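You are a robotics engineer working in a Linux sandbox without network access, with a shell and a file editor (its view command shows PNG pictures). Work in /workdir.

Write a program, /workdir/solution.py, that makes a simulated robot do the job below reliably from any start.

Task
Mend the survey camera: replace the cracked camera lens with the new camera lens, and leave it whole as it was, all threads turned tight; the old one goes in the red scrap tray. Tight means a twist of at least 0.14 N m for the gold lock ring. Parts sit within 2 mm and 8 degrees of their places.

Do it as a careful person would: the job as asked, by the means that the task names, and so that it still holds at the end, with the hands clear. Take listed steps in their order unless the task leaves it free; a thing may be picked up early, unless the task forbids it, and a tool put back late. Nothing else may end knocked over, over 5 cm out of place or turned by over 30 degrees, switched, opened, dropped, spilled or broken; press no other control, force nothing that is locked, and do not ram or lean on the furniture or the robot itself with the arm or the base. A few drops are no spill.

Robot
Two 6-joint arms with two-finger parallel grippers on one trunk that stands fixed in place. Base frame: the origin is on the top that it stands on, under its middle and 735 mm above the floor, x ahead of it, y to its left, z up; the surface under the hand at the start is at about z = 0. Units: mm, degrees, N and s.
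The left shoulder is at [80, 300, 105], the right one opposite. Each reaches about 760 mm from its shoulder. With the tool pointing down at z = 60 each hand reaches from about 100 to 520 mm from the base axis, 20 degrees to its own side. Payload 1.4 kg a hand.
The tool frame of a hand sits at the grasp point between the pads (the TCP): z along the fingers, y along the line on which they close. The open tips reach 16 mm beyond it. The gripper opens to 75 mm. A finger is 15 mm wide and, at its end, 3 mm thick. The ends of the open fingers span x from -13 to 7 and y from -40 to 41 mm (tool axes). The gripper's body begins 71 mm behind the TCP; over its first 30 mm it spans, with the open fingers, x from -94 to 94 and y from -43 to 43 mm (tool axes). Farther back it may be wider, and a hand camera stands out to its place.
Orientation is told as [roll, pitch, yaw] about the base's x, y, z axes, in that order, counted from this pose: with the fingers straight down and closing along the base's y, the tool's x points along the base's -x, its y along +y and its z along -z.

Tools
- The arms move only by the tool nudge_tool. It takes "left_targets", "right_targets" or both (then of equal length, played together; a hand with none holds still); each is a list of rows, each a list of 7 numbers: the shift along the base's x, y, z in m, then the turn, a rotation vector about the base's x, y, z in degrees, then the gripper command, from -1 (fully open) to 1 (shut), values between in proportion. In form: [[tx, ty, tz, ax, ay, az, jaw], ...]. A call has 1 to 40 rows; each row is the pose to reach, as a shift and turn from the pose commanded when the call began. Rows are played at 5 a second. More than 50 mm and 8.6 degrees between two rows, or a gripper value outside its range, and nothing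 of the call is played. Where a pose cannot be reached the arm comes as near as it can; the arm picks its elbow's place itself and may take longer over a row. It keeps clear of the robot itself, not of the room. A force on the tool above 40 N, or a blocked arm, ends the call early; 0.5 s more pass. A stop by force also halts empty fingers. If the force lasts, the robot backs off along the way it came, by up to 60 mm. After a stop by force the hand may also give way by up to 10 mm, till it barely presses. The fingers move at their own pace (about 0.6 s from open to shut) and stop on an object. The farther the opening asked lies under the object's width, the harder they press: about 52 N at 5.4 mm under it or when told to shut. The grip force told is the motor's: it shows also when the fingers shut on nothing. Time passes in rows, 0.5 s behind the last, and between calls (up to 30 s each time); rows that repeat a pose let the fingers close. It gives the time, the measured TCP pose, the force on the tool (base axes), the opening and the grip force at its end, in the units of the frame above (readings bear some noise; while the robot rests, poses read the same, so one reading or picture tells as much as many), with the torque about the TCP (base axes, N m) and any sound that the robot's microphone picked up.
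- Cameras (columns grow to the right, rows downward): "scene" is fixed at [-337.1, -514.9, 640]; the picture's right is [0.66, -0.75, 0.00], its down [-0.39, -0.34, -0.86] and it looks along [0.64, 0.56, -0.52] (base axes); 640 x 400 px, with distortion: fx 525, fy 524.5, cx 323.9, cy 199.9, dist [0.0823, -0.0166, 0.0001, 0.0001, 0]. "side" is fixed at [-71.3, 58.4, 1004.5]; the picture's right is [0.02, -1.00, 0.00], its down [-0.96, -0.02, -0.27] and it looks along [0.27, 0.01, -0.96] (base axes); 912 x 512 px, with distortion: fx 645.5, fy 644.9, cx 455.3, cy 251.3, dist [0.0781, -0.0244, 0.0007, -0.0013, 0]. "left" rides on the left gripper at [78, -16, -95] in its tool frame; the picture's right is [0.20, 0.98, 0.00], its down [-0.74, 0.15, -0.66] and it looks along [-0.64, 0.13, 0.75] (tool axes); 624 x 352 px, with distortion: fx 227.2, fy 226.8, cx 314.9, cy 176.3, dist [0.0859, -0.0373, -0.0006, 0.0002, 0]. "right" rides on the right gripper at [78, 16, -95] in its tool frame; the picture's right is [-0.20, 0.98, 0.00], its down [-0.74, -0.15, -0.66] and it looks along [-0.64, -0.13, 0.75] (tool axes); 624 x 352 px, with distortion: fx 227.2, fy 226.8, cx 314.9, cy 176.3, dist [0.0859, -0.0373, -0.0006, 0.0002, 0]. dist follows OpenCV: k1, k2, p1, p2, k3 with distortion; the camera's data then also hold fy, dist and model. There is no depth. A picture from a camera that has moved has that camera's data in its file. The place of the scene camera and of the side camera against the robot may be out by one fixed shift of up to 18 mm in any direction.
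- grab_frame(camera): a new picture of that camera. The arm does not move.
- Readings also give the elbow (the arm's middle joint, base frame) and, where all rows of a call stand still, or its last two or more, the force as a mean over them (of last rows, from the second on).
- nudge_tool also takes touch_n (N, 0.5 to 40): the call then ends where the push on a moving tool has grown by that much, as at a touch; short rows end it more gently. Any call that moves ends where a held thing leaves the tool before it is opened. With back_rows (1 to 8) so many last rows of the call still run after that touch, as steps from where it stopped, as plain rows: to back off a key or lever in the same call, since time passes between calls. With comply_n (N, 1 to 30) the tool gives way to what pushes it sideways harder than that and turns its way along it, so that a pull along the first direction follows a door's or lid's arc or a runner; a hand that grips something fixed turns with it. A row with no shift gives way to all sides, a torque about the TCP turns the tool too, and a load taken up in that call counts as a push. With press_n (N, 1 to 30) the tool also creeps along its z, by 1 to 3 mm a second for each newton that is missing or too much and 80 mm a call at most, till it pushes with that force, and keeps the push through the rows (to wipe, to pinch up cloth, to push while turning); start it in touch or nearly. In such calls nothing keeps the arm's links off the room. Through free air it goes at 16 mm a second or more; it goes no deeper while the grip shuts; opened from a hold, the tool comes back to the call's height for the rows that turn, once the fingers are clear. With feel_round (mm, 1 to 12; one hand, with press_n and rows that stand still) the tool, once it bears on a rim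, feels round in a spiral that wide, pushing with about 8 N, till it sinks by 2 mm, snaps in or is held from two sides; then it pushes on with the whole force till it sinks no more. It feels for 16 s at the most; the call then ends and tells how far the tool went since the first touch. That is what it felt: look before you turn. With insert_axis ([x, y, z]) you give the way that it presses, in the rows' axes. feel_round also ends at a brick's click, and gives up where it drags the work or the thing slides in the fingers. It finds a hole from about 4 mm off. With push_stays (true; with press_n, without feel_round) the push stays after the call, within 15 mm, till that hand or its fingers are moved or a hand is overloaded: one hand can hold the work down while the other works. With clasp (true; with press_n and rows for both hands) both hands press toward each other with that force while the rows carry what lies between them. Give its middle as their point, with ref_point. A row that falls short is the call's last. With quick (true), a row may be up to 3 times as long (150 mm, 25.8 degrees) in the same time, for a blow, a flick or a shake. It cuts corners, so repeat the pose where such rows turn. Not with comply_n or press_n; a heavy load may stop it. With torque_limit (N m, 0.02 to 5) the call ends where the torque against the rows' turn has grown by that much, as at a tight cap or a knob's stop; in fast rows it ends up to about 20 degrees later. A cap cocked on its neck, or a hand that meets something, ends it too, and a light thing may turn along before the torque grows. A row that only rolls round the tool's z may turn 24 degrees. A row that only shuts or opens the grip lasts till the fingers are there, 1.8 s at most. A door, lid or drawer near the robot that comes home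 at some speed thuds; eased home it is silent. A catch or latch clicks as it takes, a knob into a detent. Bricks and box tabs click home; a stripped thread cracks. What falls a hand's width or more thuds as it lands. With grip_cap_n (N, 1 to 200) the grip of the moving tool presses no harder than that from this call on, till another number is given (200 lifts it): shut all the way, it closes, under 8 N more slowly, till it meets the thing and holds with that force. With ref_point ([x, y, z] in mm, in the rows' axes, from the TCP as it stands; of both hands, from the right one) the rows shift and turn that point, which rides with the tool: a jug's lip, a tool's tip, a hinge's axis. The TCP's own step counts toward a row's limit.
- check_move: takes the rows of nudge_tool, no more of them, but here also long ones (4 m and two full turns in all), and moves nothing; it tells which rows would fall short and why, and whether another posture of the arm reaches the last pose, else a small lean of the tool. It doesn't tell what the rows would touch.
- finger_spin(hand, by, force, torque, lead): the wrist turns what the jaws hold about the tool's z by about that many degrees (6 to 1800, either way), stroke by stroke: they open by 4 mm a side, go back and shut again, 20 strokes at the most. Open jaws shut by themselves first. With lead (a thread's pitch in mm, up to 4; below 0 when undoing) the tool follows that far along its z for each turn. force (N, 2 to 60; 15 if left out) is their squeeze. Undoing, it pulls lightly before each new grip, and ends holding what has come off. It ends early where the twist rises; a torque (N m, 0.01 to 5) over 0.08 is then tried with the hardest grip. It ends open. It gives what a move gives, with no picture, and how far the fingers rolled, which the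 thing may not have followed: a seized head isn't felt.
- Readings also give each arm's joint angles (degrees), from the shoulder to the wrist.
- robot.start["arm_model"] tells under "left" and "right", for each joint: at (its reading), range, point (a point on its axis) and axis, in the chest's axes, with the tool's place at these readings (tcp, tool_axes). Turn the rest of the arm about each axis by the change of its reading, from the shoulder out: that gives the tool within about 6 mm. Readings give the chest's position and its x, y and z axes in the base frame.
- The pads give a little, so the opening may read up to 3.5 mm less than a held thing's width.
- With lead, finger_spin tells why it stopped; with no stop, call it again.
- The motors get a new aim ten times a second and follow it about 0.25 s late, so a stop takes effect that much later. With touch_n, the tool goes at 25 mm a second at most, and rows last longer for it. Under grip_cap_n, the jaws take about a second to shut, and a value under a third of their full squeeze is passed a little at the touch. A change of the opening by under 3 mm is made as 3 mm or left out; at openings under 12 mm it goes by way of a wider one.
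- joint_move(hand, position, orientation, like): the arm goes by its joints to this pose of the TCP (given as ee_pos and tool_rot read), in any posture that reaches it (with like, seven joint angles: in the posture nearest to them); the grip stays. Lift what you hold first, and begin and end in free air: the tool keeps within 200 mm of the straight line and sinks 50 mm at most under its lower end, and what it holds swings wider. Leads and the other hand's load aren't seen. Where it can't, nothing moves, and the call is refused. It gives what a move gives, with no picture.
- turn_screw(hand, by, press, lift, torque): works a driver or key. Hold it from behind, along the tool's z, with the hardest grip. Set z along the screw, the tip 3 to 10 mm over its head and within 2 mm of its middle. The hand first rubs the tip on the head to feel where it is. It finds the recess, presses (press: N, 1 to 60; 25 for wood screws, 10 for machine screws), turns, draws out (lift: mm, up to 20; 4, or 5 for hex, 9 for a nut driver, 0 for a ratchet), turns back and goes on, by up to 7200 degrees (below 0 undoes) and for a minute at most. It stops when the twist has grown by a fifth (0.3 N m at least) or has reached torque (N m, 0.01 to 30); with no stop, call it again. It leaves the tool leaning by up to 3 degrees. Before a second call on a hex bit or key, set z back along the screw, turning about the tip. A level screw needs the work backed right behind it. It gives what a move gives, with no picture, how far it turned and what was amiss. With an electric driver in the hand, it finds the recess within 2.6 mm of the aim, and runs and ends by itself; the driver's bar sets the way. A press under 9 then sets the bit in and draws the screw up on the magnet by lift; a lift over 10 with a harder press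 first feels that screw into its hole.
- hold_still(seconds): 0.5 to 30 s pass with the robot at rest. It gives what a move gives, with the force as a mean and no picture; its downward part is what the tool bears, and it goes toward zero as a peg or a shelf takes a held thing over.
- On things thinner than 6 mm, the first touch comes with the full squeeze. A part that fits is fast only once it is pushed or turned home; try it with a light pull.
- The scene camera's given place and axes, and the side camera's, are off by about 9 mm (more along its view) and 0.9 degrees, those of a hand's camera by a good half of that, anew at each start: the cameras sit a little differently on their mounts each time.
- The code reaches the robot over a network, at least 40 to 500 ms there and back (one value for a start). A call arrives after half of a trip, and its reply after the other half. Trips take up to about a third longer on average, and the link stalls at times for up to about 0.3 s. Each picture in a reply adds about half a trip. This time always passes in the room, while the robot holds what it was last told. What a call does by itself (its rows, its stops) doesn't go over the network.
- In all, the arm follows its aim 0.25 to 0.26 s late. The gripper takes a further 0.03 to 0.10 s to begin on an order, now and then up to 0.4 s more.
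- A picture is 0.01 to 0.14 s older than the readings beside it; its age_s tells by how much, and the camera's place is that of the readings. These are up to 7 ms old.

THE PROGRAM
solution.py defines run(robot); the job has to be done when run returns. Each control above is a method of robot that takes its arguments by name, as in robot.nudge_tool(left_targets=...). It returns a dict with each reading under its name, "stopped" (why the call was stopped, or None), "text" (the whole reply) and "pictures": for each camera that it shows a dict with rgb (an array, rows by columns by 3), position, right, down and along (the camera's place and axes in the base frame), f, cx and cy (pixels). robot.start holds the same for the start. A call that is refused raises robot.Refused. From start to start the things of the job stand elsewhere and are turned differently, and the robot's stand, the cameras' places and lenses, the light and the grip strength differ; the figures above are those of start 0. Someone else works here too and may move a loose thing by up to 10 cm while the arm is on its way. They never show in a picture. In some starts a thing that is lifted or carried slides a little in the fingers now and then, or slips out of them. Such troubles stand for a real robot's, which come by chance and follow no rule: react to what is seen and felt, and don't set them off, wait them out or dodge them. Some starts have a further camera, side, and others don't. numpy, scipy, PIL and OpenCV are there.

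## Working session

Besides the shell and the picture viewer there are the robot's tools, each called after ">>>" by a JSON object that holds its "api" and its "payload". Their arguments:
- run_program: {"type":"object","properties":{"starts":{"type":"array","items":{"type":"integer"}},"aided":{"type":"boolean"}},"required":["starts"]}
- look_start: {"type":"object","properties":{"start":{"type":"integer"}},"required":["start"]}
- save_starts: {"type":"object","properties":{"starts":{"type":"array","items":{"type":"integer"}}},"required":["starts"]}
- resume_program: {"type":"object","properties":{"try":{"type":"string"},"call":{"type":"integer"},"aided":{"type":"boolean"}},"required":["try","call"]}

Start 0 reads:
clock: 0.0
left_ee_pos: [398.9, 296.7, 123.1]
left_tool_rot: [-0.5, -0.4, 0.5]
left_ft_force: [0.2, -0.6, 0.0]
left_ft_torque: [0.01, -0.02, 0.0]
left_finger_gap: 74.9
left_finger_force: 0.0
left_joint angles: [0.2, 24.6, 0.0, 75.0, 80.1, 89.5, 0.7]
left_elbow: [190.2, 299.0, 344.9]
right_ee_pos: [399.5, -296.8, 130.4]
right_tool_rot: [0.4, -0.4, -0.4]
right_ft_force: [-0.9, -0.4, 0.8]
right_ft_torque: [0.01, 0.0, -0.01]
right_finger_gap: 74.9
right_finger_force: 0.1
right_joint angles: [0.2, 24.8, 0.0, 72.9, 81.8, 89.6, 0.6]
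right_elbow: [190.9, -299.1, 345.0]
chest position: [-0.1, -0.0, 105.0]
chest axes: [[1.0, 0.0, 0.0], [0.0, 1.0, 0.0], [0.0, 0.0, 1.0]]
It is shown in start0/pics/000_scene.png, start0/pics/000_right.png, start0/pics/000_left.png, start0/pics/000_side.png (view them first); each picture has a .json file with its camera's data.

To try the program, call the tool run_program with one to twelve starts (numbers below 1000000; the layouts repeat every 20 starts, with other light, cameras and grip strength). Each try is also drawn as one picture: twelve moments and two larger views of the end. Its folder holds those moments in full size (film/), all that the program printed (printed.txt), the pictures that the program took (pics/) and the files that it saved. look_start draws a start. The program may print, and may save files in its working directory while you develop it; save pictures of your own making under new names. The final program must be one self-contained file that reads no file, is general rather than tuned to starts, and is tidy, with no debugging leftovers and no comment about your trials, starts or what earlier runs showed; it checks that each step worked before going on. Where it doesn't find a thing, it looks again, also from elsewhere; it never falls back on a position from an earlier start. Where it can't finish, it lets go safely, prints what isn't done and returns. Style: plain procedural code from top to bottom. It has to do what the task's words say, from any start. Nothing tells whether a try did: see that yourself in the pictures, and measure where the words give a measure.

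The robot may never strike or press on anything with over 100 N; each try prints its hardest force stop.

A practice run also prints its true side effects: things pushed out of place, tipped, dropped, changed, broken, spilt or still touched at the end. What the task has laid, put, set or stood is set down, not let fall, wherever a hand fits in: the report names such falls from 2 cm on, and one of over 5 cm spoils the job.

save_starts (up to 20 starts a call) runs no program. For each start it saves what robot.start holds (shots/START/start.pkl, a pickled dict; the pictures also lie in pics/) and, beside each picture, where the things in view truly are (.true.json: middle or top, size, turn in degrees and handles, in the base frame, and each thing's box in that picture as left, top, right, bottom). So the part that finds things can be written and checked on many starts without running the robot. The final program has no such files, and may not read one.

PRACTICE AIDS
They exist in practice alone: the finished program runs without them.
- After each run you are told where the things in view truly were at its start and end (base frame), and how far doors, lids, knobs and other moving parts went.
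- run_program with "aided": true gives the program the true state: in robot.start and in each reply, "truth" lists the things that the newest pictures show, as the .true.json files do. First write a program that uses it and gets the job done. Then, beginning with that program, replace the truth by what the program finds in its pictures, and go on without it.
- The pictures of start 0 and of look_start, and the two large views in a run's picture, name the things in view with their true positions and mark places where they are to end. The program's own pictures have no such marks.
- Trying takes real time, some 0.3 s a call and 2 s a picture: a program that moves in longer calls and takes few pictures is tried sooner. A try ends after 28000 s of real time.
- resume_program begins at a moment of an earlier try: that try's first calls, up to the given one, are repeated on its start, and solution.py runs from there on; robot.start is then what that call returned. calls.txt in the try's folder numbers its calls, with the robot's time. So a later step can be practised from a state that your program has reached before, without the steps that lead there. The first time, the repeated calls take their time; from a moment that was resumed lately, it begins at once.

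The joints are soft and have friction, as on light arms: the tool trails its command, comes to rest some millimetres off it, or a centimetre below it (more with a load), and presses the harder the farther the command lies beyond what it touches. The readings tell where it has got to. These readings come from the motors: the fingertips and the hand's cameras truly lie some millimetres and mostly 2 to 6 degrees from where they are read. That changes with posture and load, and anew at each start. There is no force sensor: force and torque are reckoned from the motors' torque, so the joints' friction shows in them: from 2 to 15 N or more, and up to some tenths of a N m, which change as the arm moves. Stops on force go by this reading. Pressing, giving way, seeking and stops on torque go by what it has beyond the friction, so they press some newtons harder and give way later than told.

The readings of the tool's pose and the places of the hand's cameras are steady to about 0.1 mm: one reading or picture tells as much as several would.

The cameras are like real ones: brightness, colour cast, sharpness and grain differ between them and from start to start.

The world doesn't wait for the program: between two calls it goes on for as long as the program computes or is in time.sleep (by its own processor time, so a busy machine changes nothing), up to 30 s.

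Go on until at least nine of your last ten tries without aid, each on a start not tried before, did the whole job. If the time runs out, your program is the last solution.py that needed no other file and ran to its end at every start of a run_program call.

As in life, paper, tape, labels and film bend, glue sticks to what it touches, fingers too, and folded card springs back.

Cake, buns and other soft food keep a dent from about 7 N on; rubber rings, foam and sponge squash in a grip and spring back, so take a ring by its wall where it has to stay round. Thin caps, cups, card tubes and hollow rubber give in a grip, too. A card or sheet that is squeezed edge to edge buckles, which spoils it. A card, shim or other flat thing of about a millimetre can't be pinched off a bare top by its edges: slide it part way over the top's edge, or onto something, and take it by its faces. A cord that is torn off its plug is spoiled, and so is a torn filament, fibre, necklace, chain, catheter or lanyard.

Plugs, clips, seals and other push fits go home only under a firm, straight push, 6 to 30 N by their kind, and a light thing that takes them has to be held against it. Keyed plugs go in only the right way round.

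```bash
cd /workdir; ls -laR . | head -50; cat start0/pics/*.json | head -150; nproc; free -g
```

```text
.:
total 16
drwxr-xr-x  4 agent agent 4096 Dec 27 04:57 .
drwxr-xr-x 22 root  root  4096 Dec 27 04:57 ..
drwxr-xr-x  2 agent agent 4096 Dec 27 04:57 pics
drwxr-xr-x  3 agent agent 4096 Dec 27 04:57 start0

./pics:
total 8
drwxr-xr-x 2 agent agent 4096 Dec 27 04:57 .
drwxr-xr-x 4 agent agent 4096 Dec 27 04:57 ..

./start0:
total 12
drwxr-xr-x 3 agent agent 4096 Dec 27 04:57 .
drwxr-xr-x 4 agent agent 4096 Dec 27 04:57 ..
drwxr-xr-x 2 agent agent 4096 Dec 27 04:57 pics

./start0/pics:
total 1524
drwxr-xr-x 2 agent agent   4096 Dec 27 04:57 .
drwxr-xr-x 3 agent agent   4096 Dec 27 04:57 ..
-rw-r--r-- 1 agent agent    275 Jan  1  1970 000_left.json
-rw-r--r-- 1 agent agent 240118 Jan  1  1970 000_left.png
-rw-r--r-- 1 agent agent    275 Jan  1  1970 000_right.json
-rw-r--r-- 1 agent agent 266188 Jan  1  1970 000_right.png
-rw-r--r-- 1 agent agent    274 Jan  1  1970 000_scene.json
-rw-r--r-- 1 agent agent 427045 Jan  1  1970 000_scene.png
-rw-r--r-- 1 agent agent    273 Jan  1  1970 000_side.json
-rw-r--r-- 1 agent agent 596478 Jan  1  1970 000_side.png
{"position": [320.4, 279.3, 216.6], "right": [-0.2119, 0.9772, -0.0102], "down": [0.7332, 0.1659, 0.6594], "along": [0.6461, 0.1323, -0.7517], "f": 227.2, "cx": 314.9, "cy": 176.3, "fy": 226.8, "dist": [0.0859, -0.0373, -0.0006, 0.0002, 0], "model": "radial", "age_s": 0.095}{"position": [321.2, -281.0, 223.9], "right": [0.2094, 0.9778, 0.008], "down": [0.7328, -0.1623, 0.6608], "along": [0.6475, -0.1325, -0.7506], "f": 227.2, "cx": 314.9, "cy": 176.3, "fy": 226.8, "dist": [0.0859, -0.0373, -0.0006, 0.0002, 0], "model": "radial", "age_s": 0.104}{"position": [-337.1, -514.9, 640.0], "right": [0.6599, -0.7514, 0.0], "down":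 [-0.3892, -0.3418, -0.8554], "along": [0.6427, 0.5645, -0.518], "f": 525.0, "cx": 323.9, "cy": 199.9, "fy": 524.5, "dist": [0.0823, -0.0166, 0.0001, 0.0001, 0], "model": "radial", "age_s": 0.105}{"position": [-71.3, 58.4, 1004.5], "right": [0.0208, -0.9998, 0.0], "down": [-0.9628, -0.0201, -0.2695], "along": [0.2695, 0.0056, -0.963], "f": 645.5, "cx": 455.3, "cy": 251.3, "fy": 644.9, "dist": [0.0781, -0.0244, 0.0007, -0.0013, 0], "model": "radial", "age_s": 0.119}2
               total        used        free      shared  buff/cache   available
Mem:               3           0           3           0           0           3
Swap:              0           0           0
```

View /workdir/start0/pics/000_scene.png

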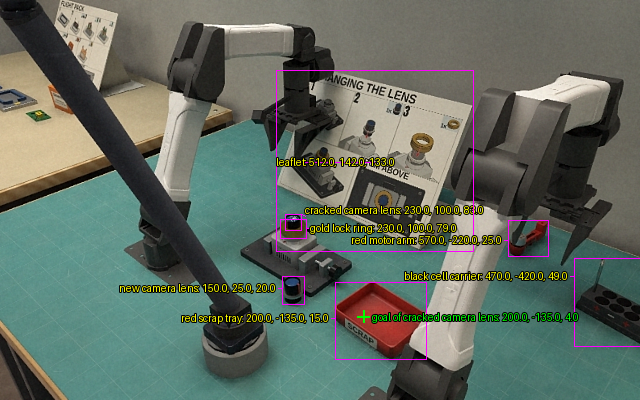

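View /workdir/start0/pics/000_side.png

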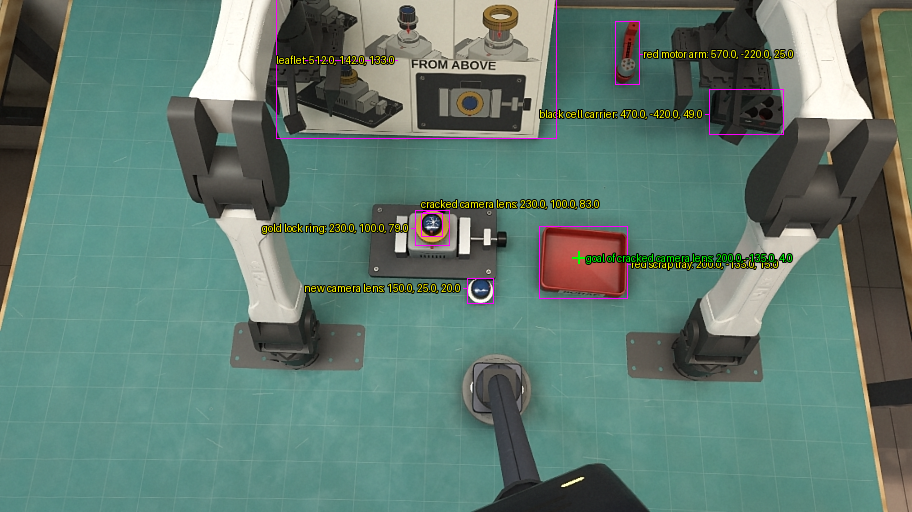

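View /workdir/start0/pics/000_left.png

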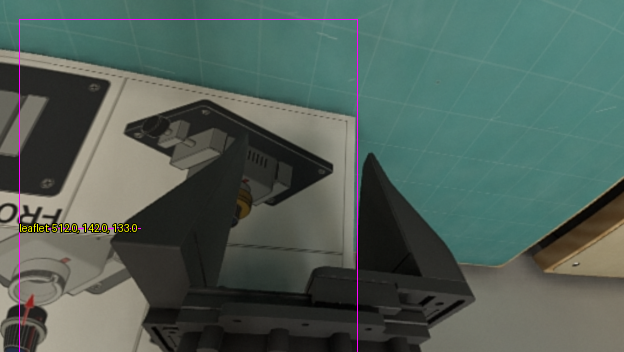

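View /workdir/start0/pics/000_right.png

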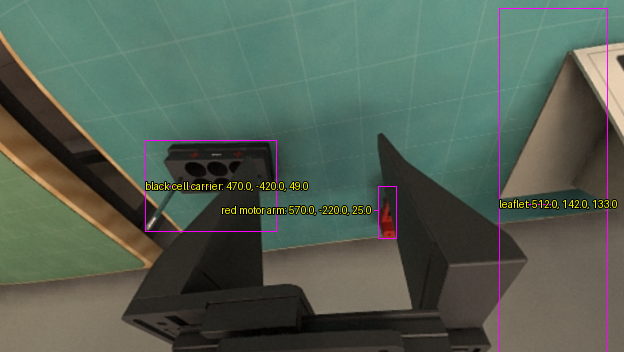

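>>> {"api": "save_starts", "payload": {"starts": [0,1,2,3,4,5,6,7,8,9,10,11,12,13,14,15,16,17,18,19]}}

```text
shots/0: start.pkl, pics/000_scene.true.json, pics/000_right.true.json, pics/000_left.true.json, pics/000_side.true.json
shots/1: start.pkl, pics/000_scene.true.json, pics/000_right.true.json, pics/000_left.true.json, pics/000_side.true.json
shots/2: start.pkl, pics/000_scene.true.json, pics/000_right.true.json, pics/000_left.true.json, pics/000_side.true.json
shots/3: start.pkl, pics/000_scene.true.json, pics/000_right.true.json, pics/000_left.true.json, pics/000_side.true.json
shots/4: start.pkl, pics/000_scene.true.json, pics/000_right.true.json, pics/000_left.true.json, pics/000_side.true.json
shots/5: start.pkl, pics/000_scene.true.json, pics/000_right.true.json, pics/000_left.true.json, pics/000_side.true.json
shots/6: start.pkl, pics/000_scene.true.json, pics/000_right.true.json, pics/000_left.true.json, pics/000_side.true.json
shots/7: start.pkl, pics/000_scene.true.json, pics/000_right.true.json, pics/000_left.true.json, pics/000_side.true.json
shots/8: start.pkl, pics/000_scene.true.json, pics/000_right.true.json, pics/000_left.true.json, pics/000_side.true.json
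shots/9: start.pkl, pics/000_scene.true.json, pics/000_right.true.json, pics/000_left.true.json, pics/000_side.true.json
shots/10: start.pkl, pics/000_scene.true.json, pics/000_right.true.json, pics/000_left.true.json, pics/000_side.true.json
shots/11: start.pkl, pics/000_scene.true.json, pics/000_right.true.json, pics/000_left.true.json, pics/000_side.true.json
shots/12: start.pkl, pics/000_scene.true.json, pics/000_right.true.json, pics/000_left.true.json, pics/000_side.true.json
shots/13: start.pkl, pics/000_scene.true.json, pics/000_right.true.json, pics/000_left.true.json, pics/000_side.true.json
shots/14: start.pkl, pics/000_scene.true.json, pics/000_right.true.json, pics/000_left.true.json, pics/000_side.true.json
shots/15: start.pkl, pics/000_scene.true.json, pics/000_right.true.json, pics/000_left.true.json, pics/000_side.true.json
shots/16: start.pkl, pics/000_scene.true.json, pics/000_right.true.json, pics/000_left.true.json, pics/000_side.true.json
shots/17: start.pkl, pics/000_scene.true.json, pics/000_right.true.json, pics/000_left.true.json, pics/000_side.true.json
shots/18: start.pkl, pics/000_scene.true.json, pics/000_right.true.json, pics/000_left.true.json, pics/000_side.true.json
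shots/19: start.pkl, pics/000_scene.true.json, pics/000_right.true.json, pics/000_left.true.json, pics/000_side.true.json
```

```bash
cd /workdir; ls shots/0 shots/0/pics; cat shots/0/pics/000_side.true.json; echo; python3 -c "
import pickle,pprint
d=pickle.load(open('shots/0/start.pkl','rb'))
for k,v in d.items():
    if k=='pictures':
        for c,p in v.items(): print(c,{a:(b if a!='rgb' else b.shape) for a,b in p.items()})
    else: print(k,':',v)
"; python3 -c "import cv2,scipy,numpy;print(cv2.__version__,scipy.__version__,numpy.__version__)"; python3 --version; pip list 2>/dev/null
```

```text
shots/0:
pics
start.pkl

shots/0/pics:
000_left.json
000_left.png
000_left.true.json
000_right.json
000_right.png
000_right.true.json
000_scene.json
000_scene.png
000_scene.true.json
000_side.json
000_side.png
000_side.true.json
{"time_s": 0.0, "things": [{"name": "new camera lens", "centre": [150.0, 25.0, 20.0], "size": [39.0, 39.0, 39.0], "yaw": 8.0, "tilt": 0, "foot_top_z": [0.0, 39.0], "box": [467, 278, 493, 303]}, {"name": "gold lock ring", "centre": [230.0, 100.0, 79.0], "size": [50.0, 50.0, 14.0], "yaw": -90.0, "tilt": 0, "foot_top_z": [72.0, 86.0], "box": [415, 210, 449, 245]}, {"name": "cracked camera lens", "centre": [230.0, 100.0, 83.0], "size": [39.0, 39.0, 39.0], "yaw": -90.0, "tilt": 0, "foot_top_z": [63.0, 102.0], "box": [421, 213, 442, 236]}, {"name": "optic scrap", "top": [200.0, -135.0, 4.0], "size": [124.0, 94.0], "yaw": -94.0}, {"name": "black cell carrier", "centre": [470.0, -420.0, 49.0], "size": [121.0, 55.0, 98.0], "yaw": -100.0, "tilt": 0, "foot_top_z": [0.0, 98.0], "box": [709, 89, 783, 134]}, {"name": "leaflet", "centre": [512.0, 142.0, 133.0], "size": [420.0, 193.0, 265.0], "yaw": -90.0, "tilt": 0, "foot_top_z": [0.0, 265.0], "box": [276, -13, 556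, 138]}, {"name": "red motor arm", "centre": [570.0, -220.0, 25.0], "size": [101.0, 32.0, 50.0], "yaw": 170.0, "tilt": 0, "foot_top_z": [0.0, 50.0], "box": [615, 21, 639, 84]}, {"name": "red scrap tray", "centre": [200.0, -135.0, 15.0], "size": [130.0, 100.0, 30.0], "yaw": -94.0, "tilt": 0, "foot_top_z": [0.0, 30.0], "box": [539, 226, 627, 298]}]}
stopped : None
text : clock: 0.0
left_ee_pos: [398.9, 296.7, 123.1]
left_tool_rot: [-0.5, -0.4, 0.5]
left_ft_force: [0.2, -0.6, 0.0]
left_ft_torque: [0.01, -0.02, 0.0]
left_finger_gap: 74.9
left_finger_force: 0.0
left_joint angles: [0.2, 24.6, 0.0, 75.0, 80.1, 89.5, 0.7]
left_elbow: [190.2, 299.0, 344.9]
right_ee_pos: [399.5, -296.8, 130.4]
right_tool_rot: [0.4, -0.4, -0.4]
right_ft_force: [-0.9, -0.4, 0.8]
right_ft_torque: [0.01, 0.0, -0.01]
right_finger_gap: 74.9
right_finger_force: 0.1
right_joint angles: [0.2, 24.8, 0.0, 72.9, 81.8, 89.6, 0.6]
right_elbow: [190.9, -299.1, 345.0]
chest position: [-0.1, -0.0, 105.0]
chest axes: [[1.0, 0.0, 0.0], [0.0, 1.0, 0.0], [0.0, 0.0, 1.0]]
clock : 0.0
left_ee_pos : [398.9, 296.7, 123.1]
left_tool_rot : [-0.5, -0.4, 0.5]
left_ft_force : [0.2, -0.6, 0.0]
left_ft_torque : [0.01, -0.02, 0.0]
left_finger_gap : 74.9
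left_finger_force : 0.0
left_joint angles : [0.2, 24.6, 0.0, 75.0, 80.1, 89.5, 0.7]
left_elbow : [190.2, 299.0, 344.9]
right_ee_pos : [399.5, -296.8, 130.4]
right_tool_rot : [0.4, -0.4, -0.4]
right_ft_force : [-0.9, -0.4, 0.8]
right_ft_torque : [0.01, 0.0, -0.01]
right_finger_gap : 74.9
right_finger_force : 0.1
right_joint angles : [0.2, 24.8, 0.0, 72.9, 81.8, 89.6, 0.6]
right_elbow : [190.9, -299.1, 345.0]
chest position : [-0.1, -0.0, 105.0]
chest axes : [[1.0, 0.0, 0.0], [0.0, 1.0, 0.0], [0.0, 0.0, 1.0]]
scene {'position': array([-337.1, -514.9,  640. ]), 'right': array([ 0.6599, -0.7514,  0.    ]), 'down': array([-0.3892, -0.3418, -0.8554]), 'along': array([ 0.6427,  0.5645, -0.518 ]), 'f': 525.0, 'cx': 323.9, 'cy': 199.9, 'fy': 524.5, 'dist': array([ 0.0823, -0.0166,  0.0001,  0.0001,  0.    ]), 'model': 'radial', 'age_s': 0.105, 'rgb': (400, 640, 3)}
right {'position': array([ 321.2, -281. ,  223.9]), 'right': array([0.2094, 0.9778, 0.008 ]), 'down': array([ 0.7328, -0.1623,  0.6608]), 'along': array([ 0.6475, -0.1325, -0.7506]), 'f': 227.2, 'cx': 314.9, 'cy': 176.3, 'fy': 226.8, 'dist': array([ 0.0859, -0.0373, -0.0006,  0.0002,  0.    ]), 'model': 'radial', 'age_s': 0.104, 'rgb': (352, 624, 3)}
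left {'position': array([320.4, 279.3, 216.6]), 'right': array([-0.2119,  0.9772, -0.0102]), 'down': array([0.7332, 0.1659, 0.6594]), 'along': array([ 0.6461,  0.1323, -0.7517]), 'f': 227.2, 'cx': 314.9, 'cy': 176.3, 'fy': 226.8, 'dist': array([ 0.0859, -0.0373, -0.0006,  0.0002,  0.    ]), 'model': 'radial', 'age_s': 0.095, 'rgb': (352, 624, 3)}
side {'position': array([ -71.3,   58.4, 1004.5]), 'right': array([ 0.0208, -0.9998,  0.    ]), 'down': array([-0.9628, -0.0201, -0.2695]), 'along': array([ 0.2695,  0.0056, -0.963 ]), 'f': 645.5, 'cx': 455.3, 'cy': 251.3, 'fy': 644.9, 'dist': array([ 0.0781, -0.0244,  0.0007, -0.0013,  0.    ]), 'model': 'radial', 'age_s': 0.119, 'rgb': (512, 912, 3)}
arm_model : {'left': {'at': [0.23, 24.6, 0.0, 74.95, 80.07, 89.54, 0.74], 'range': [[-148.0, 173.0], [-88.0, 118.0], [0.0, 0.0], [2.0, 175.0], [-88.0, 88.0], [2.0, 178.0], [-118.0, 118.0]], 'point': [[60.0, 300.0, -40.9], [80.0, 299.9, 0.0], [80.0, 299.9, 0.0], [189.9, 299.5, 240.1], [441.5, 298.5, 258.6], [481.4, 298.3, 184.8], [442.2, 298.2, 149.3]], 'axis': [[0.0, 0.0, -1.0], [0.004, 1.0, 0.0], [0.0, 0.0, 0.0], [0.004, 1.0, 0.0], [0.004, 1.0, 0.0], [1.0, -0.004, 0.0066], [-0.0065, 0.0081, 0.9999]], 'slides': [False, False, False, False, False, False, False], 'tcp': [399.0, 296.7, 18.0], 'tool_axes': [[-0.9999, -0.0089, -0.0065], [-0.0088, 0.9999, -0.0082], [0.0065, -0.0081, -0.9999]]}, 'right': {'at': [0.24, 24.81, 0.0, 72.89, 81.84, 89.57, 0.64], 'range': [[-148.0, 173.0], [-88.0, 118.0], [0.0, 0.0], [2.0, 175.0], [-88.0, 88.0], [2.0, 178.0], [-118.0, 118.0]], 'point': [[60.0, -300.0, -40.9], [80.0, -299.9, 0.0], [80.0, -299.9, 0.0], [190.8, -299.4, 239.7], [441.6, -298.4, 266.3], [481.7, -298.2, 192.6], [442.5, -298.1, 157.0]], 'axis': [[0.0, 0.0, 1.0], [-0.0042, 1.0, 0.0], [0.0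, 0.0, 0.0], [-0.0042, 1.0, 0.0], [-0.0042, 1.0, 0.0], [-1.0, -0.0042, -0.0079], [0.0079, 0.0075, -0.9999]], 'slides': [False, False, False, False, False, False, False], 'tcp': [399.5, -296.8, 25.6], 'tool_axes': [[-0.9999, 0.0069, -0.0078], [0.0069, 0.9999, 0.0076], [0.0079, 0.0075, -0.9999]]}}
4.12.0 1.16.1 2.3.5
Python 3.13.15
```

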